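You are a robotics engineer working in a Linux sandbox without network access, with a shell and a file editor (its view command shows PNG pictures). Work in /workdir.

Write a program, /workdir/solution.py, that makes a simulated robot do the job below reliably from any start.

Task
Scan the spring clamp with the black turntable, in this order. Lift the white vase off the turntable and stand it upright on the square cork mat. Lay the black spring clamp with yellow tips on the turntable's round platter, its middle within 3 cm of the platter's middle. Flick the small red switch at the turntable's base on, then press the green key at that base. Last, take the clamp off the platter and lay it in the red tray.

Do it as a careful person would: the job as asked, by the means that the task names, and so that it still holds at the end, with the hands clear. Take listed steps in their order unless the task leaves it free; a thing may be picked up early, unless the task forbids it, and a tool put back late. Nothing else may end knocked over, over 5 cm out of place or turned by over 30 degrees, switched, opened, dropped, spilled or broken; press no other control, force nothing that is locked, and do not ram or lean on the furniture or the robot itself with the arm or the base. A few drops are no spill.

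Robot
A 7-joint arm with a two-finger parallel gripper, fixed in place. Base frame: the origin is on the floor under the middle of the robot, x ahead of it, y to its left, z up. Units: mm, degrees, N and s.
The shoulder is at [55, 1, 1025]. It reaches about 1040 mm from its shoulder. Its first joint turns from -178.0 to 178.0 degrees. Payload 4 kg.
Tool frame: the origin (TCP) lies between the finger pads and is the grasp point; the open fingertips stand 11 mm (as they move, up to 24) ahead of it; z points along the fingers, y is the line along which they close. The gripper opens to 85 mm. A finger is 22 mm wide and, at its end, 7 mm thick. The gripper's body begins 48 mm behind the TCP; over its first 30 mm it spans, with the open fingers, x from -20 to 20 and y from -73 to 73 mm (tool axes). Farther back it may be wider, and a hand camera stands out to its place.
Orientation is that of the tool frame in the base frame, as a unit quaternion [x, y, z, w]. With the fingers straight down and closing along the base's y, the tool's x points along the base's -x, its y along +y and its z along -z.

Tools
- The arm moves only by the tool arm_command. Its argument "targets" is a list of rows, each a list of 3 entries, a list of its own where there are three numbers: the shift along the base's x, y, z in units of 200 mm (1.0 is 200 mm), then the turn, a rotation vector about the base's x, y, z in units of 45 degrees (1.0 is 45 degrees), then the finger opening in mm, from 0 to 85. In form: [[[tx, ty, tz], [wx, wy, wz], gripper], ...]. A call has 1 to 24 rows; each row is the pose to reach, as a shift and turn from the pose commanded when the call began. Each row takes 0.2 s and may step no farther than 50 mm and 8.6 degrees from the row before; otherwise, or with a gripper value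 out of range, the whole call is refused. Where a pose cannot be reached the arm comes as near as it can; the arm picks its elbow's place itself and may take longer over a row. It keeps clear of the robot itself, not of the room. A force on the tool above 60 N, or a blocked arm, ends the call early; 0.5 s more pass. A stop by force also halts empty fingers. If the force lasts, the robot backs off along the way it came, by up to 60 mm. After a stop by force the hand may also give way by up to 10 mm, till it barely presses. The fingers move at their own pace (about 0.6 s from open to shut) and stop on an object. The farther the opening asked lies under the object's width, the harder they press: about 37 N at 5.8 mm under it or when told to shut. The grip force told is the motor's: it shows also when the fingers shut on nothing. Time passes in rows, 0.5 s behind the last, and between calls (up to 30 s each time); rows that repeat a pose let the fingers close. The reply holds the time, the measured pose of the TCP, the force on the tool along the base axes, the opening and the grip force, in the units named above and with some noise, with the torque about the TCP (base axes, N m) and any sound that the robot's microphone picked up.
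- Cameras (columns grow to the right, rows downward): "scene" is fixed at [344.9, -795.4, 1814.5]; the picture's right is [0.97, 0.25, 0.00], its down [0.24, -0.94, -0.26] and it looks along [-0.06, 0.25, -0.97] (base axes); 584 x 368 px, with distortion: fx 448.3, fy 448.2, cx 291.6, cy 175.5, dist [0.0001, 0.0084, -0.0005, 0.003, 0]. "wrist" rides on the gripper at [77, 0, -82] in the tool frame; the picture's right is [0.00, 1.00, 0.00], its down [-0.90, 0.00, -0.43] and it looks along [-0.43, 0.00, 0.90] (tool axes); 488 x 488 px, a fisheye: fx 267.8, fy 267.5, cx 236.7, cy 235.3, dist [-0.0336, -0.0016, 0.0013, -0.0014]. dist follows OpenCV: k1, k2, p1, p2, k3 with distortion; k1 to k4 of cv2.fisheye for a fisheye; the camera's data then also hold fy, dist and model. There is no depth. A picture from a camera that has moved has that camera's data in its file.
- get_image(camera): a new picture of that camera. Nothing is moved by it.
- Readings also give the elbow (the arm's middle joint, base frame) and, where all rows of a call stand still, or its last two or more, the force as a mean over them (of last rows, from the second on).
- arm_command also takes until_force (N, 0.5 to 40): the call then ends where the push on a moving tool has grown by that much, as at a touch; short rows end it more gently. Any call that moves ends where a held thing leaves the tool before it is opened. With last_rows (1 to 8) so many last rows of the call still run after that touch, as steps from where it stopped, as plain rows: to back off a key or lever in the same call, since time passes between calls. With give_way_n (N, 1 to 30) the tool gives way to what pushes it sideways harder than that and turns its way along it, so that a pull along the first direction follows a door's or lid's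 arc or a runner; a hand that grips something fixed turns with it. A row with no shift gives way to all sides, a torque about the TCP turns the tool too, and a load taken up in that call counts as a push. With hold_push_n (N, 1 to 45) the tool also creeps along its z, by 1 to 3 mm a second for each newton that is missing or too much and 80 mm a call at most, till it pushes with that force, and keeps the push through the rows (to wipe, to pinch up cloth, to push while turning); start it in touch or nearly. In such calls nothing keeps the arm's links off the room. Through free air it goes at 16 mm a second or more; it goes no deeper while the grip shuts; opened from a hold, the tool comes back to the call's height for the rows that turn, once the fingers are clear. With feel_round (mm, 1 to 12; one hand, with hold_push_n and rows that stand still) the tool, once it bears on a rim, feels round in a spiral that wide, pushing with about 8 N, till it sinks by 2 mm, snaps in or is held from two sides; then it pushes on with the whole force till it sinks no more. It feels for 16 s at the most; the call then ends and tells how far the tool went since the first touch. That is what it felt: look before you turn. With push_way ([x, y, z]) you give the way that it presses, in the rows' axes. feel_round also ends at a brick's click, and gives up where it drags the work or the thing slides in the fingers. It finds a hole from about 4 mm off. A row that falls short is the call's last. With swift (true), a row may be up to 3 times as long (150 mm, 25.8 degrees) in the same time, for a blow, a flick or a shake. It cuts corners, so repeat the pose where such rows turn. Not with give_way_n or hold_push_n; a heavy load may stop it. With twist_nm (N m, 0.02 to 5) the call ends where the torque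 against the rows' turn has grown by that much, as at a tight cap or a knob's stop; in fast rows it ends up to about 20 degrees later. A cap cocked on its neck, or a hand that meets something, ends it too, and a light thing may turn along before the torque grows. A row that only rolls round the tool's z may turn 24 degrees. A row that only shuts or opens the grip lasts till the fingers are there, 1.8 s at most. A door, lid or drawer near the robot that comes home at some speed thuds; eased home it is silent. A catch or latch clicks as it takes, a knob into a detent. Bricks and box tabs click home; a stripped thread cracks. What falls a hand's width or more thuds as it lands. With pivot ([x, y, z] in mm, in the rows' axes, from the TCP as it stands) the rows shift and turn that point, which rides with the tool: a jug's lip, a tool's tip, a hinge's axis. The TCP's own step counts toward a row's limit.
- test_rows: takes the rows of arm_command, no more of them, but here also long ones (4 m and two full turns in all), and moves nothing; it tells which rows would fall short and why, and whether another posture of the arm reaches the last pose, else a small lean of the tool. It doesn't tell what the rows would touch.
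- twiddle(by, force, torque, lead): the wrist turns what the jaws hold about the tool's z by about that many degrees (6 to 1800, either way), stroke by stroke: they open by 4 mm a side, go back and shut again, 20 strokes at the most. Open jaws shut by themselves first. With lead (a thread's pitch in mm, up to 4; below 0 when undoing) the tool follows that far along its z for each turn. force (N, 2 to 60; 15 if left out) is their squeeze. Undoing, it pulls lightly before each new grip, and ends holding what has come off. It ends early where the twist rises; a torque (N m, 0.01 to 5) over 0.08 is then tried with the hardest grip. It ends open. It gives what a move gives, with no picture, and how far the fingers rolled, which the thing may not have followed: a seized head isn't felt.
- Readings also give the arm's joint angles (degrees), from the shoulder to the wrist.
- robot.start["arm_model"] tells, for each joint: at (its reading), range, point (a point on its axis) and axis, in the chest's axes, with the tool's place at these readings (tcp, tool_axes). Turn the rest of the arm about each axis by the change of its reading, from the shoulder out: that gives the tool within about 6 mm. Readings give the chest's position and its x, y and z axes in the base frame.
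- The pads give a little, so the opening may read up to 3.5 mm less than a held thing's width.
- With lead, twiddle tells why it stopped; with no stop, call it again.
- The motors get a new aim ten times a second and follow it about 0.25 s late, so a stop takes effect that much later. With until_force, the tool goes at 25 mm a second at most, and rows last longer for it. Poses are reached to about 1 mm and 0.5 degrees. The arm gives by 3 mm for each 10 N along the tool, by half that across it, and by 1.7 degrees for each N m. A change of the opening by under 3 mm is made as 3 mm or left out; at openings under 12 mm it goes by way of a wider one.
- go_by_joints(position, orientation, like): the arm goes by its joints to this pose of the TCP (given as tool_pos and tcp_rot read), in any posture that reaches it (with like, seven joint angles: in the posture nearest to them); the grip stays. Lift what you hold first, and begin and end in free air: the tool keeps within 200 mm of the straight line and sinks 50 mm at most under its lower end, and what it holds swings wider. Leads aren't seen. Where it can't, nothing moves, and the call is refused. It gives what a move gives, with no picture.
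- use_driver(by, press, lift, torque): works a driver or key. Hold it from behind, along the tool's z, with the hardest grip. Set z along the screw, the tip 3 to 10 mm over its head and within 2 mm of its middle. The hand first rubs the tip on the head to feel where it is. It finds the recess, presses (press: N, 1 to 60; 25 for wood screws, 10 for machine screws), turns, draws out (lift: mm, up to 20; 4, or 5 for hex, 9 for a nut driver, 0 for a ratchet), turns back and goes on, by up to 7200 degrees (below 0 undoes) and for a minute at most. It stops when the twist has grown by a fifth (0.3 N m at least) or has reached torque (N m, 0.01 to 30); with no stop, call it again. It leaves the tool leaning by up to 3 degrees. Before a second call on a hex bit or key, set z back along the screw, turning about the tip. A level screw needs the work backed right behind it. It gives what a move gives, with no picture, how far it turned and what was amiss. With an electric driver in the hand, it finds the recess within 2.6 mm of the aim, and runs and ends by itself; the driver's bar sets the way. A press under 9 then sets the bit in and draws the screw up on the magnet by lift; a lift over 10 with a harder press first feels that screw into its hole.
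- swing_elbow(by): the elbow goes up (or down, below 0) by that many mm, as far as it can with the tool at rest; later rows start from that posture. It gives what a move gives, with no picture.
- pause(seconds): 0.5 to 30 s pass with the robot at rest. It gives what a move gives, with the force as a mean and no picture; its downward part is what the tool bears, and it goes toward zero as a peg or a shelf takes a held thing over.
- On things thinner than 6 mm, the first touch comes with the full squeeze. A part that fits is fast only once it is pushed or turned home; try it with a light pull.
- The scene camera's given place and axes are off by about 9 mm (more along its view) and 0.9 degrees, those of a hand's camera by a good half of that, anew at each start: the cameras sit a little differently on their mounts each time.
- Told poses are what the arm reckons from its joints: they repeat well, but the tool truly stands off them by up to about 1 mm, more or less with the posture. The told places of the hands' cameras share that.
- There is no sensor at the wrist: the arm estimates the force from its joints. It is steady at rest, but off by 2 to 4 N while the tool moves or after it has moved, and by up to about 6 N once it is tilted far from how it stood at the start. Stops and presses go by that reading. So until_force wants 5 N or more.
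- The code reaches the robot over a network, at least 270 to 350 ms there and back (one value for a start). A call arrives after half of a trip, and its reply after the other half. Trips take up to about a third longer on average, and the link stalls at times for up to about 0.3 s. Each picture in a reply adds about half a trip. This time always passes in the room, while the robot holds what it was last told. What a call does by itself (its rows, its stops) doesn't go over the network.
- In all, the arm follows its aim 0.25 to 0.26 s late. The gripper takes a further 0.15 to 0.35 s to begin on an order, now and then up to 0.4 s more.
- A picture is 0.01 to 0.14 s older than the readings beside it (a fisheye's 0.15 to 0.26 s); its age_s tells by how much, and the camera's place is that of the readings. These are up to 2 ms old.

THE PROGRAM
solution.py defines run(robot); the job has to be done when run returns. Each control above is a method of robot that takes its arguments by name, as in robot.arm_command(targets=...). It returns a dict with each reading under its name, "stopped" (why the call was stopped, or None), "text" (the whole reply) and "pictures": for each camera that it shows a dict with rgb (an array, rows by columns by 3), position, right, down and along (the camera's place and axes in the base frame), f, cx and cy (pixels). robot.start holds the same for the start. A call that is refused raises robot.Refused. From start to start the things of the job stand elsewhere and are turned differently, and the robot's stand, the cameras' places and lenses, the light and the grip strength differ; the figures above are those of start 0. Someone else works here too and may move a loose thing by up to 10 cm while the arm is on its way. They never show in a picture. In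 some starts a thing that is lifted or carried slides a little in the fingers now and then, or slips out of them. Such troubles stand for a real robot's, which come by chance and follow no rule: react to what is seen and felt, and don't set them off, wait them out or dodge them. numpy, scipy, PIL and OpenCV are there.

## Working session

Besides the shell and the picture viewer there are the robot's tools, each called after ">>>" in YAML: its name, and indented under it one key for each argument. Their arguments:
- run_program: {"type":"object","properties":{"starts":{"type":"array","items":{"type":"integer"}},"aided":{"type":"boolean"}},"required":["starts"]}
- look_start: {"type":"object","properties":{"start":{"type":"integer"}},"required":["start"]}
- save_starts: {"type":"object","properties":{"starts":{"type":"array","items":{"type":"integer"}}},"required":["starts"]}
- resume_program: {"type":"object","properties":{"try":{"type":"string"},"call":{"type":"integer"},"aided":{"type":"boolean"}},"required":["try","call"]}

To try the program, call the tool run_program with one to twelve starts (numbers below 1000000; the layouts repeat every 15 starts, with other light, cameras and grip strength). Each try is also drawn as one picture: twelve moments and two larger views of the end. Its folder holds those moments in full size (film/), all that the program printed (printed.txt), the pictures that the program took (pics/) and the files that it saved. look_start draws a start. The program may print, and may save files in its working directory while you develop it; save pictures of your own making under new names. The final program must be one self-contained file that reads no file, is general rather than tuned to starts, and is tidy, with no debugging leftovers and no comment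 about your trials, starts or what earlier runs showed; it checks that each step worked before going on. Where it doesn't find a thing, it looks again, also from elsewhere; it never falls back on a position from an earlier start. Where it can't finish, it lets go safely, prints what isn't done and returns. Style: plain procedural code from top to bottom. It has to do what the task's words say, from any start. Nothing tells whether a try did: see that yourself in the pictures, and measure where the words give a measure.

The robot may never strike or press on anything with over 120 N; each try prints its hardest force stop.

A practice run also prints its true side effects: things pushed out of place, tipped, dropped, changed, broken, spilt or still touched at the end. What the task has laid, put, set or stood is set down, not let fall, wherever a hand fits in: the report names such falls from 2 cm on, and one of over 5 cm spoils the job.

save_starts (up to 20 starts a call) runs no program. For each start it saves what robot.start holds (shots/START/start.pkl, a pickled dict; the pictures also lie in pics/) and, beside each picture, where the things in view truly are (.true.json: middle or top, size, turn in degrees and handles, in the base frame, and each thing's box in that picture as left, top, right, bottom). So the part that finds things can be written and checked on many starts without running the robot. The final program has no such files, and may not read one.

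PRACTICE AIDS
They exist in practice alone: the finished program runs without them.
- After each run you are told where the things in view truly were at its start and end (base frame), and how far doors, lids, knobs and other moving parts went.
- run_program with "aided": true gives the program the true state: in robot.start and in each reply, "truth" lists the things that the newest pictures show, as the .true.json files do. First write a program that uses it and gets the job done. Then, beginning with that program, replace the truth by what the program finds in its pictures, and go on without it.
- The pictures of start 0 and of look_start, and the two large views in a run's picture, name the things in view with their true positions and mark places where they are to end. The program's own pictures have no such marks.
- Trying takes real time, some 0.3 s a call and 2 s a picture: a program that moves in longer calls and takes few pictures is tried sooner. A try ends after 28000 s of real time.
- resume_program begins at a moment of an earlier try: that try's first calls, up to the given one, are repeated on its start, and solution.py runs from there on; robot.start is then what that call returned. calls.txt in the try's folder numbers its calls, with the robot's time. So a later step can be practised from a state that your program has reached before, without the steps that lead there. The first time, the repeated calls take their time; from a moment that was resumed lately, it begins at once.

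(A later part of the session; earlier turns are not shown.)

```bash
cd /workdir && cat dev/p4_job.py
```

```text
# ---------------------------------------------------------------- planning the grasps

APPROACH = 90.0
RELEASE_GAP = 11.0
VASE_WIDTH, HINGE_WIDTH, HANDLE_WIDTH = 60.0, 59.0, 16.0


def width_between_pads(name, grip):
    if name == "vase":
        return VASE_WIDTH
    return HINGE_WIDTH if abs(inverse(grip)[0][1]) < 20 else HANDLE_WIDTH


def backed_off(pose, distance):
    return shifted(pose, -distance * pose[1][:, 2])


def crowding(pose, opening, points, distances=(0, 30, 60, APPROACH)):
    """A cost for the hand's nearness to other things as it comes in along its fingers."""
    room = min(hand_clearance(backed_off(pose, d), opening, points) for d in distances)
    return 100.0 if room < 2 else max(25 - room, 0) / 4 + max(10 - room, 0) ** 2 / 2


def cheapest(options, extra_cost):
    """The best of (cost, choice) pairs, adding the costly extra term only where it can matter."""
    best = np.inf, None
    for cost, choice in sorted(options, key=lambda option: option[0]):
        if cost >= min(best[0], 100):
            break
        cost += extra_cost(choice)
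        if cost < best[0]:
            best = cost, choice
    return best


def vase_spot():
    """The mat's middle, or a little aside of it where the hand will need room for the clamp."""
    spot = world["mat"][0] + MAT[2] * UP
    if "clamp" in world:
        away = (spot - world["clamp"][0]) * [1, 1, 0]
        distance = np.linalg.norm(away)
        spot = spot + away / distance * np.clip(140 - distance, 0, 15)
    return spot


def plan_vase_placing(grip):
    """Upright; or, where the hand cannot turn a fallen vase that far, on its side and turned for a better grasp."""
    spot, points = vase_spot(), obstacles("vase", "mat")
    hand = compose(flat_pose(0, 0, 0, -bearing(grip[1][2])), inverse(grip))
    ways = [(0, flat_pose(*spot, yaw)) for yaw in range(0, 360, 10)]
    if fallen("vase", world["vase"]):
        ways += [(40 + abs(abs(wrap(yaw - radial(spot))) - 105) / 10,
                  compose(flat_pose(*(spot - 30 * heading(yaw)), yaw), ON_ITS_SIDE)) for yaw in range(0, 360, 10)]
    options = []
    for cost, way in ways:
        pose = compose(way, hand)
        if lowest_point(pose, FULL_OPEN) > spot[2] + 8:
            options.append((cost + max(strain(pose), strain(shifted(pose, 60 * UP))), pose))
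    return cheapest(options, lambda pose: crowding(pose, FULL_OPEN, points))


def plan_platter_placing(grip):
    spot = world["turntable"][0] + PLATTER_TOP * UP
    points = obstacles("clamp", "turntable")
    options = []
    for yaw in range(0, 360, 10):
        pose = compose(flat_pose(*(spot - turn(UP, yaw) @ CLAMP_MIDDLE), yaw), inverse(grip))
        options.append((max(strain(pose), strain(shifted(pose, 30 * UP))) + abs(wrap(yaw - radial(spot))) / 30, pose))
    return cheapest(options, lambda pose: crowding(pose, 75, points))


def plan_tray_placing(grip):
    """Along the tray and flat, or turned and leaning as little as the arm's reach demands."""
    tray = world["tray"]
    points = obstacles("clamp")
    across = heading(radial(tray[0]) - 90)
    options = []
    for end, skew, lean in itertools.product((0, 180), range(-20, 21, 5), range(0, 25, 2)):
        rotation = turn(across, lean) @ turn(UP, yaw_of(tray) + end + skew)
        load = SURFACE["clamp"] @ rotation.T @ tray[1]
        low, high = load.min(axis=0), load.max(axis=0)
        room = np.min(np.array(TRAY[:2]) - TRAY_WALL - (high - low)[:2] / 2)
        spot = placed(tray, [*(-(low + high)[:2] / 2), TRAY_WALL + 3 - low[2]])
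        pose = compose((spot, rotation), inverse(grip))
        if room > 4:
            cost = max(strain(pose), strain(shifted(pose, 45 * UP)))
            options.append((cost + 1.5 * lean + abs(skew) / 10 + 2 * max(10 - room, 0), pose))
    return cheapest(options, lambda pose: crowding(pose, width_between_pads("clamp", grip) + RELEASE_GAP, points))


def vase_grasps():
    """Poses with the pads on the vase's shoulder, above its centre of mass."""
    foot = world["vase"][0]
    for swing, tilt in itertools.product(range(-75, 76, 15), (35, 40, 45, 50)):
        rotation = tool_rotation(radial(foot) + swing, tilt)
        pad_corner = rotation @ [-11, 0, fingertip_lead(62)]
        position = foot + 48 * UP - 4 * heading(radial(foot) + swing) - pad_corner
        yield abs(swing) / 30 + abs(tilt - 45) / 5, (position, rotation), FULL_OPEN


def fallen_vase_grasps():
    """Poses with the pads on both sides of the belly: best leaning far toward the vase's top, and
    rolled round its axis where it lies against something."""
    vase, points = world["vase"], obstacles("vase")
    floor = placed(vase, SURFACE["vase"])[:, 2].min()
    for spin, tilt, roll, (opening, overlap) in itertools.product(
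            (0, 180), range(45, 130, 10), (0, -15, 15, -28, 28, -38, 38), ((FULL_OPEN, 8), (73, 3))):
        rotation = tool_rotation(roll, tilt, spin)
        pose = compose(vase, ((44 + overlap) * UP - (fingertip_lead(66) - overlap) * rotation[:, 2], rotation))
        pinches_more = min(hand_clearance(pose, width, points) for width in (48, 60, 72)) < 2
        if lowest_point(pose, opening) > floor + 3 and not pinches_more:
            yield abs(tilt - 55) / 10 + spin / 30 + abs(roll) / 8 + (FULL_OPEN - opening) / 2, pose, opening


def clamp_grasps():
    """Poses with the pads on both sides of the clamp's hinge, where squeezing does not open it;
    or, for a clamp that lies against something, on both sides of one handle."""
    clamp = world["clamp"]
    floor = placed(clamp, SURFACE["clamp"] * [1, 1, 0])[:, 2].min()
    holds = [((78 - opening) ** 2 / 12 + ahead / 1.5, [CLAMP_PIVOT + ahead, 0, 2], 0, opening, HINGE_WIDTH)
             for opening in (78, 70, 65) for ahead in (0, 8, 16)]
    holds += [(33 + height, [*CLAMP_SLEEVE.mean(axis=0) * [1, side], height], -14 * side, 34, HANDLE_WIDTH)
              for side in (-1, 1) for height in (2, 7)]
    for end, tilt, (cost, spot, slant, opening, width) in itertools.product((0, 180), range(0, 46, 5), holds):
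        rotation = tool_rotation(end + slant, tilt)
        pad_corner = rotation @ [-11, 0, fingertip_lead(width - 5)]
        reach_ahead = np.interp(tilt, [0, 20, 30, 45], [11, 9, 5, 0])
        pose = compose(clamp, (spot - reach_ahead * heading(end + slant) - pad_corner, rotation))
        pose = shifted(pose, max(floor + 1.5 - lowest_point(pose, width - 5), 0) * UP)
        yield cost + abs(tilt - 25) / 8 + end / 90, pose, opening


def plan_grasp(name, plan_placing):
    """The grasp that is easiest both to take and to set down again."""
    on_turntable = placed(world[name], SURFACE[name])[:, 2].min() > world["bench"] + 45
    points = obstacles(name, "turntable") if on_turntable else obstacles(name)
    grasps = clamp_grasps if name == "clamp" else fallen_vase_grasps if fallen(name, world[name]) else vase_grasps
    options = [(cost + max(strain(pose), strain(shifted(pose, 40 * UP))), (pose, opening))
               for cost, pose, opening in grasps()]
    cost, grasp = cheapest(options, lambda grasp: crowding(*grasp, points)
                           + min(plan_placing(compose(inverse(grasp[0]), world[name]))[0], 70))
    if cost >= 100:
        raise Trouble(f"the hand finds no way to grasp the {name}")
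    return grasp


# ---------------------------------------------------------------- picking and placing

def holding():
    width = width_between_pads(*arm["held"])
    return 0.65 * width < arm["reading"]["width"] < width + 11


def slipped():
    return "left the tool" in str(arm["reading"]["stopped"]) or not holding()


def pick(name, plan_placing):
    """Grasp and lift a thing, looking again at each stage of the approach."""
    grasp, opening = plan_grasp(name, plan_placing)
    set_opening(opening)
    grip = compose(inverse(grasp), world[name])
    if not travel(backed_off(grasp, APPROACH)):
        return False
    lying = fallen(name, world[name])           # then the hand's shadow hides its edges from close by
    for distance in (45, 0) if lying else (45, 0, None):
        expected = world[name]
        seen = update(look("wrist"), name) or lying
        steady = seen and difference(name, world[name], expected) < (12 if distance else 7)
        if steady and distance is not None:
            if name == "vase" and not lying:
                world[name] = world[name][0], expected[1]
            grasp = compose(world[name], inverse(grip))
            steady = move(backed_off(grasp, distance), 10, until_force=15)
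        if not steady:
            move(backed_off(grasp, APPROACH), 15)
            return False
    set_opening(0)
    arm["held"], arm["taken from"] = (name, compose(inverse(tool_pose()), world[name])), tool_pose()
    if holding():
        move(shifted(arm["aim"], 25 * UP), 8)
        if not slipped():
            return True
    let_down(name)
    return False


def lower_until_touch(goal, name):
    """Lower the held thing till something bears it, and tell how far above the goal that was."""
    floor = resting(name, compose(goal, arm["held"][1]))[0][2]
    depth = 14 if name == "vase" else max(lowest_point(goal, arm["reading"]["width"]) - floor, 0) + 8
    near, deepest = shifted(goal, 14 * UP), shifted(goal, -depth * UP)
    for _ in range(4):
        before = felt_force()
        path = straight(arm["aim"], near, 6) if arm["aim"][0][2] > near[0][2] else []
        ended = follow(path + straight(path[-1] if path else arm["aim"], deepest, 1.5), until_force=9)
        height = tool_pose()[0][2] - goal[0][2]
        if ended or slipped() or height < 3 or felt_force()[2] - before[2] > 1.5:
            break
    return height


def let_go(name):
    """Open the fingers and draw them back the way they came."""
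    world[name] = resting(name, compose(tool_pose(), arm["held"][1]))
    width = max(width_between_pads(*arm["held"]), arm["reading"]["width"])
    arm["held"] = None
    set_opening(FULL_OPEN if name == "vase" else min(width + RELEASE_GAP, FULL_OPEN))
    move(backed_off(arm["aim"], APPROACH), 15)


def let_down(name):
    """Give a grasp up on the spot; whatever is still between the fingers is lowered first."""
    set_opening(0)
    if holding():
        pose = compose(tool_pose(), arm["held"][1])
        lower_until_touch(shifted(tool_pose(), resting(name, pose)[0] - pose[0]), name)
    let_go(name)


def put_back(name):
    travel(shifted(arm["taken from"], 25 * UP))
    let_down(name)


def set_down(name, support, plan_placing):
    """Carry the held thing to its support, making sure to the last of both the support and the grip."""
    hover = {"mat": 24, "turntable": 24, "tray": 55}[support]
    looked_again = False
    for attempt in range(8):
        cost, goal = plan_placing(arm["held"][1])
        arrived = cost < 100 and travel(shifted(goal, hover * UP))
        if slipped():
            return let_down(name)
        if not arrived:
            break
        view, expected = look("wrist"), world[support]
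        slid = name == "clamp" and attempt < 4 and update_grip(view)
        in_sight = agreement(clear_sight(view, support), support, expected)[0] > 0.12
        if not update(view, support) and in_sight and not looked_again:
            locate(support)
            looked_again = True
        elif difference(support, world[support], expected) < 7 and not slid:
            if lower_until_touch(goal, name) < 22 or attempt > 4 or slipped():
                return let_go(name)
            move(shifted(goal, (hover + 10) * UP), 8)
    put_back(name)


def transfer(name, support, plan_placing, in_place):
    """Bring a thing to its support, till it is seen to lie there."""
    misses = 0
    for _ in range(10):
        locate(name, from_two_sides=misses > 1)
        if in_place():
            return
        misses += 1
        if pick(name, plan_placing):
            set_down(name, support, plan_placing)
            misses = 0
    raise Trouble(f"the {name} could not be brought to the {support}")


def vase_on_mat():
    foot = local(world["mat"], world["vase"][0])
    return world["vase"][1][2, 2] > 0.98 and np.abs(foot[:2]).max() < 25


def clamp_on_platter(tolerance=9):
    middle = local(world["turntable"], placed(world["clamp"], CLAMP_MIDDLE))
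    return np.hypot(*middle[:2]) < tolerance and middle[2] > HOUSING[2]


def clamp_in_tray():
    points = local(world["tray"], placed(world["clamp"], SURFACE["clamp"]))
    return np.all(np.abs(points[:, :2]) < np.array(TRAY[:2]) + 2) and points[:, 2].max() < TRAY[2] + 8


# ---------------------------------------------------------------- the controls

def look_at_controls():
    """Fix the turntable's pose from in front of it, and return that view."""
    set_opening(FULL_OPEN)
    for _ in range(3):
        expected = world["turntable"]
        target = placed(expected, [-100, 20, 40])
        travel(viewpoint(target, 210, wrap(yaw_of(expected) - radial(target)), 35))
        view = look("wrist")
        if not update(view, "turntable"):
            locate("turntable")
        elif difference("turntable", world["turntable"], expected) < 25:
            return view
    raise Trouble("the turntable's controls cannot be made out")


def under_lever(depth, swing):
    """The open hand on its side with its lower fingertip under the lever, turned toward straight out by a swing."""
    turntable = world["turntable"]
    tip = placed(turntable, SWITCH_PIVOT + [-24, 0, -21.5])
    azimuth = yaw_of(turntable) + np.clip(wrap(radial(tip) - yaw_of(turntable)), -swing, swing)
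    options = []
    for spin in (-90, 90):
        rotation = tool_rotation(azimuth, 55, spin)
        edge = rotation @ [0, -np.sign(rotation[2, 1]) * FULL_OPEN / 2, fingertip_lead(FULL_OPEN)]
        options.append((tip + (8 + depth) * heading(azimuth) - edge, rotation))
    return min(options, key=lambda pose: abs(wrist_twist(pose)))


def flick_lever(depth, stiff):
    """Slip one fingertip under the lever and lift till it snaps over."""
    inward = world["turntable"][1][:, 0]
    braced = stiff or np.linalg.norm(wrist_offset(under_lever(depth, 0))) > STRONG_REACH
    under = under_lever(depth, 15 if braced else 0)
    before = shifted(under, -18 * inward + 3 * UP)
    if not travel(backed_off(before, 50)) or braced and not brace(backed_off(before, 50)):
        return
    if move(before, 10, until_force=15):
        move(under, 3, until_force=10)
        clicks = arm["clicks"]
        for lift in range(7, 37, 3):            # the arm gives way under a stiff lever
            moved = move(shifted(under, lift * UP - 0.2 * min(lift, 14) * inward), 2)
            risen = tool_pose()[0][2] - under[0][2]
            if not moved or arm["clicks"] > clicks or risen > 22 or risen < lift - 14:
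                break
        move((tool_pose()[0] - 4 * UP, under[1]), 8)
        move(shifted(arm["aim"], -20 * inward), 8)
    move(backed_off(before, 60))


def push_key():
    """Push the key straight in with the tips of the shut fingers.  True if it clicked."""
    set_opening(0)
    turntable = world["turntable"]
    inward = turntable[1][:, 0]
    rotation = tool_rotation(yaw_of(turntable), 50)
    touching = placed(turntable, KEY_FACE) - rotation @ [11, 0, fingertip_lead(0)], rotation
    before = shifted(touching, -8 * inward)
    if not travel(backed_off(before, 40)):
        return False
    clicks = arm["clicks"]
    moved = update(look("wrist"), "clamp") and not clamp_on_platter(14)
    if not moved and move(before, 10, rest=2, until_force=15):
        unloaded, pushes_since_click = felt_force(), 0
        for depth in np.arange(1, 30, 1.5):
            move(shifted(touching, depth * inward), 2, rest=2)
            pushes_since_click += arm["clicks"] > clicks
            force, advance = (unloaded - felt_force()) @ inward, (tool_pose()[0] - touching[0]) @ inward
            if force > (8 if pushes_since_click > 2 else 42) or advance > 11:
                break
        move(shifted(before, -15 * inward), 8)
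    move(backed_off(before, 60))
    return arm["clicks"] > clicks


# ---------------------------------------------------------------- the job

def stand_vase_on_mat():
    transfer("vase", "mat", plan_vase_placing, vase_on_mat)


def lay_clamp_on_platter():
    transfer("clamp", "turntable", plan_platter_placing, clamp_on_platter)


def ready_to_scan():
    """A view of the controls, with the clamp seen to lie in the platter's middle still."""
    view = look_at_controls()
    if not (update(view, "clamp") and clamp_on_platter(11)):
        lay_clamp_on_platter()
        view = look_at_controls()
    return view


def switch_on():
    for attempt, depth in enumerate((0, 2, 4, 1)):
        if switch_is_on(ready_to_scan()):
            return
        flick_lever(depth, stiff=attempt > 0)
    if not switch_is_on(look_at_controls()):
        raise Trouble("the switch does not stay on")


def press_key():
    for attempt in range(4):
        if attempt:
            ready_to_scan()
        if push_key():
            return
    raise Trouble("the key does not click")


def lay_clamp_in_tray():
    set_opening(FULL_OPEN)
    transfer("clamp", "tray", plan_tray_placing, clamp_in_tray)


STEPS = (("finding the things", survey),
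         ("standing the vase on the mat", stand_vase_on_mat),
         ("laying the clamp on the platter", lay_clamp_on_platter),
         ("flicking the switch on", switch_on),
         ("pressing the key", press_key),
         ("laying the clamp in the tray", lay_clamp_in_tray),
         ("checking that the vase still stands on the mat", stand_vase_on_mat))


def withdraw():
    """Put back whatever is still held, and raise the hand clear."""
    if arm["held"]:
        put_back(arm["held"][0])
    travel(aloft(arm["aim"]))


def run(robot):
    arm.update(robot=robot, reading=robot.start, opening=FULL_OPEN, held=None, clicks=0)
    arm["shoulder"] = np.array(robot.start["chest position"]) + [*robot.start["arm_model"]["point"][0][:2], 0]
    arm["aim"], arm["camera error"] = tool_pose(), small_pose(np.zeros(6))
    world.clear()
    world["bench"] = BENCH_HEIGHT_GUESS
    for index, (_, step) in enumerate(STEPS):
        try:
            step()
        except (Trouble, robot.Refused) as trouble:
            print(f"Stopped: {trouble}.  Not done: {'; '.join(title for title, _ in STEPS[index:])}.")
            break
    else:
        print("Done: the vase stands on the mat, the clamp was scanned and lies in the tray.")
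    withdraw()
```

```bash
cd /workdir && cat dev/p3_look.py; cat dev/p9_debug.py; cat dev/p8_drops.py; cat dev/mk.sh; cat dev/ed.py; cat dev/resume.py
```

```text
# ---------------------------------------------------------------- looking

LOOSE_THINGS = ("tray", "mat", "clamp", "vase")


def look(camera):
    view = make_view(arm["robot"].get_image(camera=camera)["pictures"][camera])
    if arm["held"]:
        world[arm["held"][0]] = compose(tool_pose(), arm["held"][1])
    if camera == "scene":
        return view
    view["pose"] = compose(view["told"], arm["camera error"])
    return without_hand(view, tool_pose(), arm["reading"]["width"])


def clear_sight(view, name):
    """The view less the vase and the clamp where they may hide the thing sought, and less
    the false edges that the turntable's marks would give the clamp's black arms."""
    others = [other for other in ("vase", "clamp") if other != name and other in world]
    view = without(view, [shape for other in others for shape in shapes_of(other, world[other])], 3)
    if name == "clamp" and "turntable" in world:
        dark = view["colours"]["dark"].copy()
        for shape in shapes_of("turntable", world["turntable"]):
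            paint(dark, project(view, shape), 1)
        view["colours"] = dict(view["colours"], dark=dark)
    return view


def resting(name, pose):
    """The pose laid level on the surface that lies under it."""
    if fallen(name, pose):
        upright = flat_pose(*placed(pose, VASE_BELLY), bearing(pose[1][:, 2]))
        return compose(resting(name, upright), ON_ITS_SIDE)
    rise = 0.0
    for support, (half_x, half_y, top) in (("mat", MAT), ("tray", (*TRAY[:2], TRAY_WALL)), ("turntable", HOUSING)):
        if name in ("vase", "clamp") and support in world:
            x, y = np.abs(local(world[support], pose[0])[:2])
            if x < half_x and y < half_y:
                rise = PLATTER_TOP if support == "turntable" and np.hypot(x, y) < PLATTER_RADIUS + 5 else top
    return flat_pose(*pose[0][:2], world["bench"] + rise, yaw_of(pose))


def difference(name, a, b):
    """About how far a thing's edge lies from where it was."""
    swing = 0 if name == "vase" else turn_between(name, yaw_of(a), yaw_of(b))
    return np.linalg.norm(a[0] - b[0]) + swing + 60 * np.linalg.norm(a[1][:, 2] - b[1][:, 2])


def best_fit(views, name, starts, freedom, least_met=0.6, least_in_sight=0.35):
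    """The fit that the pictures bear out best, or None if they bear out none."""
    if name == "turntable":
        least_met -= 0.15           # its shadow blurs its lower edges
    best = 0, None
    for start in starts:
        pose = fit_outline(views, name, start, freedom)
        in_sight, met, marks = np.transpose([agreement(view, name, pose) for view in views])
        if in_sight.min() > least_in_sight and met.min() > least_met and marks.sum() > best[0]:
            best = marks.sum(), pose
    return best[1]


def search(view, name, centre, reach):
    """Likely poses round a place, on the bench and on whatever else the thing may rest."""
    poses = []
    for rise in (0, PLATTER_TOP) if name in ("vase", "clamp") else (0,):
        place = np.append(centre[:2], world["bench"] + rise)
        poses += rough_poses(view, name, place, reach)
        if name == "vase":
            poses += [compose(pose, ON_ITS_SIDE) for pose in rough_poses(view, "fallen vase", place, reach)]
    return [resting(name, pose) for pose in poses if abs(resting(name, pose)[0][2] - pose[0][2]) < 15]


def fit_marks(views, turntables, camera_freedom, turntable_freedom):
    """The camera's error and the turntable's pose that best explain the white marks, or None."""
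    marks = [white_marks(view, turntable) for view, turntable in zip(views, turntables)]
    if sum(len(screws) + len(dots) / 2 for screws, _, dots in marks) < 3 * len(views):
        return None
    start = resting("turntable", turntables[0])

    def unpack(values):
        return (compose(arm["camera error"], small_pose(values[:6] * camera_freedom)),
                nudged(start, values[6:] * turntable_freedom))

    def errors(values):
        error, turntable = unpack(values)
        return np.concatenate([mark_errors(compose(view["told"], error), view["pinhole"], seen, turntable)
                               for view, seen in zip(views, marks)] + [0.4 * values])

    fit = least_squares(errors, np.zeros(12), loss="soft_l1", f_scale=0.5)
    return unpack(fit.x) if np.median(np.abs(fit.fun[:-12])) < 0.8 else None


def update(view, name):
    """Find a thing in the hand's picture, where it was or as far off as someone may have moved it."""
    view, expected = clear_sight(view, name), world[name]
    pose = best_fit([view], name, [expected], LEVEL, 0.8, 0.08)
    if pose is None:
        pose = best_fit([view], name, [expected] + search(view, name, expected[0], 140), LEVEL)
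    if pose is None:
        pose = best_fit([view], name, [expected], LEVEL, 0.55, 0.08)
        if pose is None or difference(name, pose, expected) > 5:
            return False
    if name == "turntable":
        fit = fit_marks([view], [pose], 0.001, (5, 5, 0.01, 0.01, 0.01, 1))
        pose = pose if fit is None else fit[1]
    world[name] = pose
    return True


def update_grip(view):
    """Allow for how the clamp has slid in the fingers; of a held vase the camera sees too little."""
    pose = best_fit([clear_sight(view, "clamp")], "clamp", [world["clamp"]], IN_HAND, 0.5, 0.08)
    if pose is None or difference("clamp", pose, world["clamp"]) < 6:
        return False
    arm["held"] = "clamp", compose(inverse(tool_pose()), pose)
    return True


def update_neighbours(view, name):
    for other in LOOSE_THINGS:
        if other != name and other in world and not (arm["held"] and arm["held"][0] == other):
            near = np.linalg.norm(world[other][0] - view["pose"][0]) < 400
            if near and agreement(clear_sight(view, other), other, world[other])[0] > 0.8:
                update(view, other)


def spot(view, name, centre, reach):
    """Find a thing roughly, anywhere round a place."""
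    if name == "vase" and name not in world:
        centre, reach = world["turntable"][0], 140
    view = clear_sight(view, name)
    pose = best_fit([view], name, search(view, name, centre, reach), ANY_HEIGHT, 0.75)
    if pose is not None:
        world[name] = resting(name, pose)
    return pose is not None


def hunt(name):
    """Seek a thing all over: with the fixed camera, then with both from several places of the arm."""
    scene = look("scene")
    if spot(scene, name, arm["shoulder"], 1050):
        return
    middle = on_plane(scene["pose"], scene["pinhole"], [scene["pinhole"][:2, 2]], world["bench"])[0]
    direction = radial(world["turntable"][0] if "turntable" in world else middle)
    for swing in (0, -35, 35, -70, 70):
        target = arm["shoulder"] + 620 * heading(direction + swing)
        target[2] = world["bench"]
        travel(viewpoint(target, 470))
        if spot(look("wrist"), name, target, 450) or spot(look("scene"), name, arm["shoulder"], 1050):
            return
    if name not in world:
        raise Trouble(f"the {name} is nowhere to be seen")


def locate(name, from_two_sides=False):
    """Look at a thing from close by; where it does not seem to lie level, also from a second side."""
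    for attempt in range(4):
        if attempt or name not in world:
            hunt(name)
        views = []
        for azimuth, slant in ((0, 10), (45 if attempt % 2 else -45, 25)):
            target = placed(world[name], SURFACE[name][:, 2].mean() * UP)
            travel(viewpoint(target, (300 if name == "turntable" else 240) + 30 * attempt, azimuth, slant))
            view = look("wrist")
            world[name] = resting(name, world[name])
            found = update(view, name)
            views.append(clear_sight(view, name))
            level = name not in ("vase", "clamp") or agreement(views[-1], name, world[name])[1] > 0.72
            if found and level and not from_two_sides:
                update_neighbours(view, name)
                return
        starts = [world[name]] + search(views[-1], name, world[name][0], 140)
        pose = best_fit(views, name, starts, ANY_POSE if name in ("vase", "clamp") else LEVEL, 0.55)
        if pose is not None:
            world[name] = resting(name, pose) if difference(name, pose, resting(name, pose)) < 8 else pose
            return
    raise Trouble(f"the {name} cannot be made out")


def calibrate():
    """See the turntable from four sides: that gives its pose, the bench's height and the camera's error."""
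    views, turntables = [], []
    for azimuth, slant, distance, aside in ((-55, 15, 300, 60), (0, -5, 260, 0), (55, 15, 300, -60), (20, 38, 290, 0)):
        centre = world["turntable"][0] + PLATTER_TOP * UP
        travel(viewpoint(centre + aside * heading(radial(centre) + azimuth + 90), distance, azimuth, slant))
        view = clear_sight(look("wrist"), "turntable")
        pose = best_fit([view], "turntable", search(view, "turntable", centre, 140), ANY_HEIGHT)
        if pose is not None:
            views.append(view)
            turntables.append(pose)
            world["turntable"] = resting("turntable", pose)
        if "vase" not in world:
            spot(view, "vase", centre, 140)
    fit = len(views) > 2 and fit_marks(views, turntables, (4, 4, 8, 0.5, 0.5, 0.5), (40, 40, 3, 0.01, 0.01, 10))
    if fit:
        arm["camera error"], world["turntable"] = fit
        world["bench"] = world["turntable"][0][2]
    return bool(fit)


def survey():
    hunt("turntable")
    scene = look("scene")
    for name in LOOSE_THINGS:
        spot(scene, name, arm["shoulder"], 1050)
    for _ in range(3):
        if calibrate():
            break
        hunt("turntable")
    else:
        raise Trouble("the turntable cannot be made out")
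    for name in ("tray", "clamp", "mat"):
        locate(name)


def switch_is_on(view):
    """Whether the lever's red tip stands up, and no longer down."""
    tips = placed(world["turntable"], [SWITCH_PIVOT + turn([0, 1, 0], angle) @ [-22, 0, 0] for angle in (-25, 25)])
    down, up = sample(cv2.blur(view["colours"]["red"], (3, 3)), project(view, tips)[None])[0]
    return up > 0.5 > down


# ================================================================ DEBUG (practice builds only)
import pickle, time as _time
_NAMES = dict(vase='plaster vase model', mat='cork box liner', clamp='spring clamp', tray='reject tray', turntable='scanner platter')
_D = dict(dump=[], truth=None, depth=0)
def log(*a):
    print('%6.1f' % arm['reading']['time'], ' ' * _D['depth'], *a, file=open('log.txt', 'a'))
def _true(name):
    T = _D['truth'] or []
    for t in T:
        if t['name'] == _NAMES[name]:
            if name == 'turntable':
                tt = [k for k in T if k['name'] == 'scanner turntable']
                return flat_pose(t['top'][0], t['top'][1], 720, (tt[0]['yaw'] if tt else t['yaw']) + 90), 0
            c = np.array(t['centre']); z = t['foot_top_z'][0]
            if name == 'clamp':
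                c = c - 21.8 * heading(t['yaw'] + 90); z = t['centre'][2] - 12
            return flat_pose(c[0], c[1], z, t['yaw']), t['tilt']
def _show(name):
    if name not in world: return 'none'
    p = world[name]; s = '%s yaw %.0f tilt %.0f' % (p[0].round(1), yaw_of(p), np.degrees(np.arccos(min(p[1][2, 2], 1))))
    t = _true(name)
    if t and name == 'vase':
        c = [k for k in _D['truth'] if k['name'] == _NAMES[name]][0]['centre']
        s += ' ERR %s 0.0 tt %s' % ((placed(p, [0, 0, 50]) - c).round(1), t[1])
    elif t: s += ' ERR %s %.1f tt %s' % ((p[0] - t[0][0]).round(1), 0 if name == 'vase' else turn_between(name, yaw_of(p), yaw_of(t[0])), t[1])
    return s
class _Spy:
    def __init__(self, robot): self.robot = robot
    def __getattr__(self, key):
        item = getattr(self.robot, key)
        if key in ('start', 'Refused'): return item
        def call(**kw):
            try: r = item(**kw)
            except self.robot.Refused as e:
                log('REFUSED', key, e); raise
            if key == 'get_image':
                _D['truth'] = r.get('truth')
                pic = dict(r['pictures'][kw['camera']]); pic['rgb'] = cv2.imencode('.jpg', pic['rgb'], [1, 97])[1]
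                _D['dump'].append(dict(cam=pic, truth=r.get('truth'), tool=tool_pose(), width=arm['reading']['width'], held=arm['held'], world=dict(world), error=arm['camera error']))
                log('pic', len(_D['dump']) - 1, kw['camera'])
            else:
                if key != 'arm_command': log('POSTURE', key, np.round(r['joint angles']))
                if r.get('stopped'): log('stop:', r['stopped'][:90], r['wrist_force'], r['tool_pos'], r['width'])
                if 'short' in r['text']: log('SHORT', [l for l in r['text'].split('\n') if 'short' in l][0][-120:], np.round(r['joint angles']))
                if r.get('heard'): log('heard', r['heard'])
            return r
        return call
def _wrap(name, after):
    inner = globals()[name]
    def outer(*a, **k):
        _D['depth'] += 1
        try: r = inner(*a, **k)
        finally: _D['depth'] -= 1
        s = after(r, *a)
        if s: log(name, s)
        return r
    globals()[name] = outer
_wrap('update', lambda r, v, n: '%s %s q%s %s' % (n, 'ok' if r else 'NOTFOUND', np.round(agreement(clear_sight(v, n), n, world[n])[:2], 2), _show(n)))
_wrap('update_grip', lambda r, v: str(r) + ' ' + _show(arm['held'][0]) + ' q%s w %s' % (np.round(agreement(clear_sight(v, arm['held'][0]), arm['held'][0], world[arm['held'][0]])[:2], 2), arm['reading']['width']))
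_wrap('spot', lambda r, v, n, *a: '%s %s %s' % (n, 'ok' if r else 'NOTFOUND', _show(n)))
_wrap('locate', lambda r, n: n + ' ' + _show(n))
_wrap('calibrate', lambda r: '%s %s cam %s' % (r, _show('turntable'), arm['camera error'][0].round(1)))
_wrap('travel', lambda r, g: '%s %s %s elbow z %.0f' % ('ok' if r else 'FAILED', tool_pose()[0].round(), np.round(arm['reading']['joint angles']).astype(int), arm['reading']['elbow'][2]))
_wrap('plan_grasp', lambda r, n, p: '%s %s open %s tilt %.0f twist %.0f room %.0f' % (n, r[0][0].round(), r[1], np.degrees(np.arccos(-r[0][1][2, 2])), wrist_twist(r[0]), hand_clearance(r[0], r[1], obstacles(n, 'turntable') if world[n][0][2] > 770 else obstacles(n))))
_wrap('pick', lambda r, n, p: '%s %s w %s f %s' % (n, 'ok' if r else 'FAILED', arm['reading']['width'], arm['reading']['finger_force']))
_wrap('lower_until_touch', lambda r, g, n: '%s height %.1f lean %.0f force %s' % (n, r, np.degrees(np.arccos(min(1, compose(g, arm['held'][1])[1][2, 2]))), felt_force()))
_wrap('switch_is_on', lambda r, v: str(r))
_wrap('brace', lambda r, g: '%s %s elbow z %.0f off %s' % (r, np.round(arm['reading']['joint angles']).astype(int), arm['reading']['elbow'][2], (tool_pose()[0] - g[0]).round(1)))
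_wrap('push_key', lambda r: str(r))
_wrap('let_down', lambda r, n: 'LETDOWN ' + n)
_wrap('move', lambda r, *a: '%s %s' % (tool_pose()[0].round(1), felt_force()) if len(a) > 1 and a[1] <= 3 else None)
_run = run
def run(robot):
    t0 = _time.process_time()
    try: _run(_Spy(robot))
    finally:
        log('END cpu %.0f' % (_time.process_time() - t0))
        pickle.dump(_D['dump'], open('dump.pkl', 'wb'))


# ================================================================ recovery test: let each load go once in mid-carry
_dropped = set(); _travel2 = travel; _set_down2 = set_down
def set_down(name, support, plan_placing):
    if support in _DROPS and support not in _dropped:
        _dropped.add(support)
        rng = np.random.default_rng(int(world['turntable'][0][0] * 1000) + len(_dropped))
        cost, goal = plan_placing(arm['held'][1])
        path = free_path(shifted(goal, {"mat": 24, "turntable": 24, "tray": 55}[support] * UP))
        a, b = path[0][0][:2], path[-1][0][:2]; f = rng.uniform(0.05, 0.4) if name == "vase" else rng.uniform(0.15, 0.9)
        k = next(i for i, p in enumerate(path) if np.linalg.norm(p[0][:2] - a) >= f * np.linalg.norm(b - a))
        follow(path[:k + 1]); set_opening(85)
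        log('DROPTEST', name, support, round(f, 2), tool_pose()[0].round())
        return let_down(name)
    return _set_down2(name, support, plan_placing)
cd /workdir/dev; cat p0_head.py p1_vision.py p2_move.py p3_look.py p4_job.py > S.py
if [ "$1" = final ]; then cp S.py ../solution.py; else cat S.py p9_debug.py > ../solution.py; fi
python -m pyflakes S.py 2>/dev/null; python -c "import sys; sys.path.insert(0,'/workdir'); import solution"
H='/workdir/dev/p0_head.py';V='/workdir/dev/p1_vision.py';M='/workdir/dev/p2_move.py';A='/workdir/dev/p3_aided.py';L='/workdir/dev/p3_look.py';J='/workdir/dev/p4_job.py'
def sub(f,a,b):
    s=open(f).read(); assert s.count(a)>=1,(f,a); open(f,'w').write(s.replace(a,b))
def redef(f,name,new):
    s=open(f).read(); i=s.index('def '+name+'(')
    j=s.find('\n\n\n',i); j=len(s.rstrip()) if j<0 else j
    open(f,'w').write(s[:i]+new.strip('\n')+s[j:])
"""resume.py run pic first_step [held] : solution.py that takes up the state of that picture and runs STEPS[first_step:]."""
import sys,pickle,os,base64
run,pic,step=sys.argv[1],int(sys.argv[2]),int(sys.argv[3]); extra=open(sys.argv[4]).read() if len(sys.argv)>4 else ''
os.system('sh /workdir/dev/mk.sh')
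d=pickle.load(open(run+'/dump.pkl','rb'))[pic]
state=base64.b64encode(pickle.dumps({k:d[k] for k in('world','error','held','tool','truth')})).decode()
open('/workdir/solution.py','a').write('''

import base64
_STATE = pickle.loads(base64.b64decode(%r))
def _resume():
    world.update(_STATE['world']); arm['camera error'] = _STATE['error']
    arm['opening'] = 85 if arm['reading']['width'] > 80 else 0
def _extra(): pass
%s
STEPS = (('resume', _resume), ('extra', _extra)) + STEPS[%d:]
'''%(state,extra,step))
```

```bash
cd /workdir && cat dev/p1_vision.py
```

```text
# ---------------------------------------------------------------- pictures

def tube(start, end, height, radii):
    """A bar with rounded ends that lies level between two points."""
    ball = np.vstack([ring(np.cos(a), np.sin(a), 8) for a in np.radians([-70, -35, 0, 35, 70])]) * radii
    return np.vstack([ball + [*point, height] for point in (start, end)])


def lever(angle):
    return box_corners([-26.5, -7, -2], [0, 7, 3]) @ turn([0, 1, 0], angle).T + SWITCH_PIVOT


def block(half_x, half_y, height):
    return box_corners([-half_x, -half_y, 0], [half_x, half_y, height])


def clamp_parts():
    parts = [("yellow", box_corners([57.5, -7.4, 12], [75.6, 7.4, 24.5]))]
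    for side in ([1, 1], [1, -1]):
        spine = CLAMP_ARM * side
        parts += [("yellow", tube(*(CLAMP_SLEEVE * side), 12, [8.5, 8.2, 13.3]))]
        parts += [("dark", tube(a, b, 12.8, [7.5, 7.5, 11.3])) for a, b in zip(spine, spine[1:])]
    return parts


def turntable_parts():
    half_x, half_y, height = HOUSING
    housing = np.vstack([box_corners([-x, -y, 7.5], [x, y, top]) for x, y, top in (
        (half_x, half_y - 6, 47), (half_x - 6, half_y, 47), (half_x - 8, half_y - 8, height))])
    platter = np.vstack([ring(PLATTER_RADIUS, z) for z in (height, PLATTER_TOP)])
    key = np.vstack([ring(9.7, depth, 12)[:, ::-1] for depth in (0, 12)]) + KEY_FACE
    return [("dark", housing), ("dark", platter), ("red", lever(-25)), ("green", key)]


# Each thing as convex parts of one colour.
PARTS = {
    "turntable": turntable_parts(),
    "mat": [("cork", block(*MAT))],
    "tray": [("red", block(*TRAY))],
    "clamp": clamp_parts(),
    "vase": [("white", np.vstack([ring(r, z, 32) for z, r in VASE_PROFILE[span]]))
             for span in (np.s_[:-1], np.s_[-2:])],
}
PARTS["fallen vase"] = [(colour, placed(ON_ITS_SIDE, points)) for colour, points in PARTS["vase"]]
FACES = {name: [ConvexHull(points).equations for _, points in parts] for name, parts in PARTS.items()}


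def ramp(values, zero, one):
    return np.clip((values - zero) / (one - zero), 0, 1)


def colour_evidence(rgb):
    """For each colour, how much each pixel of a white-balanced picture looks like it, from 0 to about 1."""
    red, green, blue = cv2.split(rgb)
    value = rgb.max(axis=2)
    chroma = value - rgb.min(axis=2)
    saturation = chroma / (value + 0.03)
    hue = wrap(cv2.cvtColor(rgb, cv2.COLOR_RGB2HSV)[..., 0])
    lit = ramp(chroma, 0.05, 0.12)
    return {
        "dark": ramp(value, 0.7, 0.25) * ramp(chroma, 0.3, 0.12),
        "white": 2 * rgb.min(axis=2),
        "red": ramp((red - np.maximum(green, blue)) / (red + 0.03), 0.15, 0.55) * ramp(hue, 22, 14) * lit,
        "green": ramp((green - np.maximum(red, blue)) / (green + 0.03), 0.1, 0.35) * lit,
        "yellow": 1.3 * ramp(1.5 * np.minimum(red, green) - 0.5 * red - blue, 0, 0.45),
        "cork": ramp(saturation, 0.15, 0.45) * ramp(hue, 12, 20) * ramp(hue, 46, 39) * lit,
    }


def make_view(picture):
    """A picture freed of its lens's distortion and colour cast, with what the searches need."""
    rgb = picture["rgb"].astype(np.float32) / 255
    lens = np.array([[picture["f"], 0, picture["cx"]], [0, picture["fy"], picture["cy"]], [0, 0, 1]])
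    distortion = np.asarray(picture["dist"], float)
    valid = np.ones(rgb.shape[:2], np.float32)
    if picture["model"] == "fisheye":
        size = (int(2.7 * picture["f"]),) * 2
        pinhole = np.array([[picture["f"], 0, size[0] / 2], [0, picture["f"], size[1] / 2], [0, 0, 1]])
        maps = cv2.fisheye.initUndistortRectifyMap(lens, distortion, np.eye(3), pinhole, size, cv2.CV_32FC1)
        rows, columns = np.indices(valid.shape)
        valid[np.hypot(columns - picture["cx"], rows - picture["cy"]) > 0.94 * picture["f"]] = 0
    else:
        size, pinhole = rgb.shape[1::-1], lens
        maps = cv2.initUndistortRectifyMap(lens, distortion, np.eye(3), pinhole, size, cv2.CV_32FC1)
    value = rgb.max(axis=2)
    plain = (valid > 0) & (rgb.min(axis=2) > 0.72 * value)
    white = np.median(rgb[plain & (value >= 0.8 * np.percentile(value[plain], 93))], axis=0)
    rgb = cv2.remap(rgb / white, *maps, cv2.INTER_LINEAR, borderMode=cv2.BORDER_REPLICATE)
    told = np.array(picture["position"], float), np.column_stack([picture[k] for k in ("right", "down", "along")])
    return {"told": told, "pose": told, "pinhole": pinhole,
            "grey": cv2.GaussianBlur(rgb.mean(axis=2), (0, 0), 1.0),
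            "colours": colour_evidence(cv2.GaussianBlur(rgb, (0, 0), 0.6)),
            "visible": (cv2.remap(valid, *maps, cv2.INTER_LINEAR) > 0.99).astype(np.float32)}


def project(view, points):
    seen = local(view["pose"], points)
    return seen[..., :2] / np.maximum(seen[..., 2:], 15) * np.diag(view["pinhole"])[:2] + view["pinhole"][:2, 2]


def on_plane(camera, pinhole, pixels, height):
    """Where the lines of sight through the pixels meet level planes."""
    rays = np.c_[pixels, np.ones(len(pixels))] @ np.linalg.inv(pinhole).T @ camera[1].T
    return camera[0] + rays * ((height - camera[0][2]) / rays[:, 2])[:, None]


def paint(canvas, pixels, value=255):
    hull = cv2.convexHull(np.round(np.clip(pixels, -4000, 4000) * 16).astype(np.int32))
    cv2.fillConvexPoly(canvas, hull, value, cv2.LINE_8, 4)


def without(view, shapes, margin):
    """The view with the pixels that show these convex shapes left out."""
    covered = np.zeros(view["grey"].shape, np.uint8)
    for points in shapes:
        paint(covered, project(view, points))
    covered = cv2.dilate(covered, np.ones((2 * margin + 1,) * 2, np.uint8))
    return dict(view, visible=view["visible"] * (covered == 0))


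def shapes_of(name, pose):
    return [placed(pose, points) for _, points in PARTS[name]]


def without_hand(view, pose, opening):
    boxes = np.delete(hand_boxes(opening), [1, 2], axis=0)
    boxes[0, 0, 2] = -120
    return without(view, [placed(pose, box_corners(*box)) for box in boxes], 6)


# ---------------------------------------------------------------- finding a thing in pictures

SYMMETRY = {"turntable": 360, "clamp": 360, "tray": 180, "mat": 90, "vase": 10, "fallen vase": 360}
# How far a fit may stray, in x, y, z and round them.
LEVEL = (40, 40, 0.01, 0.01, 0.01, 30)
ANY_HEIGHT = (40, 40, 20, 0.5, 0.5, 30)
ANY_POSE = (30, 30, 15, 12, 12, 20)
IN_HAND = (10, 10, 0.01, 0.01, 0.01, 1)


def sample(image, pixels):
    return cv2.remap(image, pixels.astype(np.float32), None, cv2.INTER_LINEAR)


def turn_between(name, a, b):
    """The smallest turn that takes a thing from one heading to one that looks like the other."""
    period = SYMMETRY[name]
    return np.abs((a - b + period / 2) % period - period / 2)


def rough_poses(view, name, centre, reach, count=5):
    """Likely poses of a thing that stands at the centre's height, from a top view of the picture."""
    cell, half = 4.0, 48
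    offsets = np.arange(-reach // cell - half, reach // cell + half + 1) * cell
    grid = np.dstack([*np.meshgrid(offsets, offsets), np.zeros((len(offsets),) * 2)]) + centre
    yaws = np.arange(0, SYMMETRY[name], 10)
    scores = np.zeros((len(yaws), *grid.shape[:2]), np.float32)
    for colour in dict(PARTS[name]):
        parts = [points for shade, points in PARTS[name] if shade == colour]
        pixels = project(view, grid + np.vstack(parts)[:, 2].mean() * UP)
        evidence, shown = sample(view["colours"][colour], pixels) - 0.5, sample(view["visible"], pixels)
        if colour == "white" and shown.any():       # only what is brighter than the bench counts in full
            evidence -= np.percentile(evidence[shown > 0], 70)
            evidence = np.maximum(evidence, 0.15 * evidence)
        evidence *= shown
        for score, yaw in zip(scores, yaws):
            inside = np.zeros((2 * half + 1,) * 2, np.uint8)
            for points in parts:
                paint(inside, (points @ turn(UP, yaw).T)[:, :2] / cell + half, 1)
            around = cv2.dilate(inside, np.ones((9, 9))) - cv2.dilate(inside, np.ones((3, 3)))
            weight = min(inside.sum() / 80, 1)
            score += weight * cv2.filter2D(evidence, -1, inside / inside.sum() - around / around.sum())
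    scores[:, np.linalg.norm(grid - centre, axis=2) > reach] = -9
    poses = []
    for _ in range(count):
        layer, row, column = np.unravel_index(scores.argmax(), scores.shape)
        poses.append(flat_pose(*grid[row, column], yaws[layer]))
        alike = turn_between(name, yaws, yaws[layer]) < 35
        scores[alike, max(row - 6, 0):row + 7, max(column - 6, 0):column + 7] = -9
    return poses


def hidden(faces, points, eye):
    """Which points lie behind, or deep in, the convex body with these faces."""
    rays = (eye - points) / np.linalg.norm(eye - points, axis=1, keepdims=True)
    slopes = rays @ faces[:, :3].T + 1e-9
    crossings = -(points @ faces[:, :3].T + faces[:, 3]) / slopes
    entry = np.where(slopes < 0, crossings, -np.inf).max(axis=1)
    return np.where(slopes > 0, crossings, np.inf).min(axis=1) > np.maximum(entry, 0) + 2


def outline_points(view, name, colour, pose):
    """Points of a thing along the outline of one of its colours in the picture, and the normals there."""
    covered = np.zeros(view["grey"].shape, np.uint8)
    points, normals = [], []
    for corners in [points for shade, points in PARTS[name] if shade == colour]:
        pixels = np.clip(project(view, placed(pose, corners)), -4000, 4000)
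        paint(covered, pixels)
        loop = cv2.convexHull(pixels.astype(np.float32), returnPoints=False).ravel()
        loop = np.append(loop, loop[0])
        sides = np.diff(pixels[loop], axis=0)
        ends = np.append(0, np.cumsum(np.linalg.norm(sides, axis=1) + 1e-6))
        count = int(np.clip(ends[-1] / 3, 8, 160))
        stations = (np.arange(count) + 0.5) * ends[-1] / count
        side = np.searchsorted(ends, stations) - 1
        points.append(np.column_stack([np.interp(stations, ends, axis) for axis in corners[loop].T]))
        normals.append(sides[side, ::-1] * [1, -1] / np.diff(ends)[side, None])
    points, normals = np.vstack(points), np.vstack(normals)
    keep = sample(covered, (project(view, placed(pose, points)) + 2 * normals)[None])[0] < 128
    for (shade, _), faces in zip(PARTS[name], FACES[name]):
        if shade != colour:
            keep &= ~hidden(faces, points, local(pose, view["pose"][0]))
    return points[keep], normals[keep]


def trace_edges(view, name, pose, span):
    """Seek the edge of each colour across the thing's expected outline, within so many steps of it."""
    traces = []
    for colour in dict(PARTS[name]):
        points, normals = outline_points(view, name, colour, pose)
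        if len(points) == 0:
            continue
        pixels = project(view, placed(pose, points))
        depth = np.maximum(local(view["pose"], placed(pose, points))[:, 2:], 40)
        step = np.maximum(0.8 * view["pinhole"][0, 0] / depth, 1)
        offsets = np.arange(-span - 3, span + 4)
        lines = pixels[:, None] + (step * normals)[:, None] * offsets[:, None]
        profile, shown = (sample(image, lines) for image in (view["colours"][colour], view["visible"]))
        drop = (profile[:, :-4] + profile[:, 1:-3] - profile[:, 3:-1] - profile[:, 4:]) / 2
        drop *= np.minimum(shown[:, :-4], shown[:, 4:]) > 0.99
        before, peak, after = drop[:, :-2], drop[:, 1:-1], drop[:, 2:]
        appeal = np.sqrt(np.maximum(peak, 0)) * (peak >= np.maximum(before, after)) / (1 + (offsets[3:-3] / span) ** 2)
        best = np.arange(len(points)), appeal.argmax(axis=1)
        offset = best[1] - span + (after - before)[best] / (2 * np.maximum(2 * peak - before - after, 1e-3)[best])
        seen = shown[:, span:span + 7].min(axis=1) > 0.99
        found = (appeal[best] > 0) & (peak[best] > (0.08 if colour == "white" else 0.25))
        traces.append({"view": view, "points": points[found], "across": (normals / step)[found],
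                       "edges": (pixels + offset[:, None] * step * normals)[found], "total": len(points),
                       "seen": seen.sum(), "matched": (seen & found & (np.abs(offset) < 2)).sum()})
    return traces


def nudged(pose, values):
    shift, rotation = small_pose(values)
    return pose[0] + shift, rotation @ pose[1]


def fit_outline(views, name, start, freedom):
    """Move a thing's pose till its outline lies on the edges in the pictures."""
    def errors(values):
        pose = nudged(start, values * freedom)
        return np.concatenate([((project(t["view"], placed(pose, t["points"])) - t["edges"]) * t["across"]).sum(axis=1)
                               for t in traces] + [values])

    values = np.zeros(6)
    for span in (14, 10, 6, 4, 3):
        traces = [t for view in views for t in trace_edges(view, name, nudged(start, values * freedom), span)]
        values = least_squares(errors, values, loss="cauchy", f_scale=span / 4, max_nfev=12).x
    return nudged(start, values * freedom)


def agreement(view, name, pose):
    """How much of the main colour's outline is in sight, how much of that is met, and a mark for all colours."""
    traces = trace_edges(view, name, pose, 3)
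    main = traces[0] if traces else {"seen": 0, "matched": 0, "total": 1}
    return (main["seen"] / main["total"], main["matched"] / max(main["seen"], 1),
            sum(t["matched"] / (t["total"] + 20) for t in traces))


# ---------------------------------------------------------------- the turntable's white marks

def white_marks(view, turntable):
    """Pixels of the housing's corner screws and of the platter's dots, and the screws' places."""
    grey = view["grey"]
    spots = cv2.morphologyEx(grey, cv2.MORPH_TOPHAT, cv2.getStructuringElement(cv2.MORPH_ELLIPSE, (25, 25)))
    count, labels, boxes, _ = cv2.connectedComponentsWithStats(((spots > 0.17) & (grey - spots < 0.5)).astype(np.uint8))
    screws, places, dots = [], [], []
    for label in range(1, count):
        left, top, width, height, area = boxes[label]
        if area < 4 or max(width, height) > 30:
            continue
        window = np.s_[top:top + height, left:left + width]
        weights = np.maximum(spots[window] - 0.5 * spots[window].max(), 0) * (labels[window] == label)
        if view["visible"][window].min() == 0 or weights.sum() == 0:
            continue
        rows, columns = np.indices(weights.shape)
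        pixel = np.array([left + np.average(columns, weights=weights), top + np.average(rows, weights=weights)])
        at_screws, at_dots = local(turntable, on_plane(view["pose"], view["pinhole"], [pixel, pixel],
                                                       turntable[0][2] + np.array([SCREW[2], DOT_HEIGHT])))
        if np.linalg.norm(np.abs(at_screws) - SCREW) < 9:
            screws.append(pixel)
            places.append(SCREW * np.sign(at_screws))
        elif abs(np.hypot(*at_dots[:2]) - DOT_RADIUS) < 7:
            dots.append(pixel)
    return tuple(np.reshape(items, (-1, size)) for items, size in ((screws, 2), (places, 3), (dots, 2)))


def mark_errors(camera, pinhole, marks, turntable):
    """How far the marks lie, in the turntable's planes, from where they belong."""
    screws, places, dots = marks
    screws = local(turntable, on_plane(camera, pinhole, screws, turntable[0][2] + SCREW[2]))
    dots = local(turntable, on_plane(camera, pinhole, dots, turntable[0][2] + DOT_HEIGHT))
    angles = np.arctan2(dots[:, 1], dots[:, 0]) * DOT_COUNT
    uneven = np.angle(np.exp(1j * angles) * np.conj(np.exp(1j * angles).sum())) / DOT_COUNT
    return np.r_[(screws - places)[:, :2].ravel(), np.hypot(dots[:, 0], dots[:, 1]) - DOT_RADIUS, uneven * DOT_RADIUS]


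def small_pose(values):
    return np.array(values[:3]), Rotation.from_rotvec(values[3:], degrees=True).as_matrix()
```

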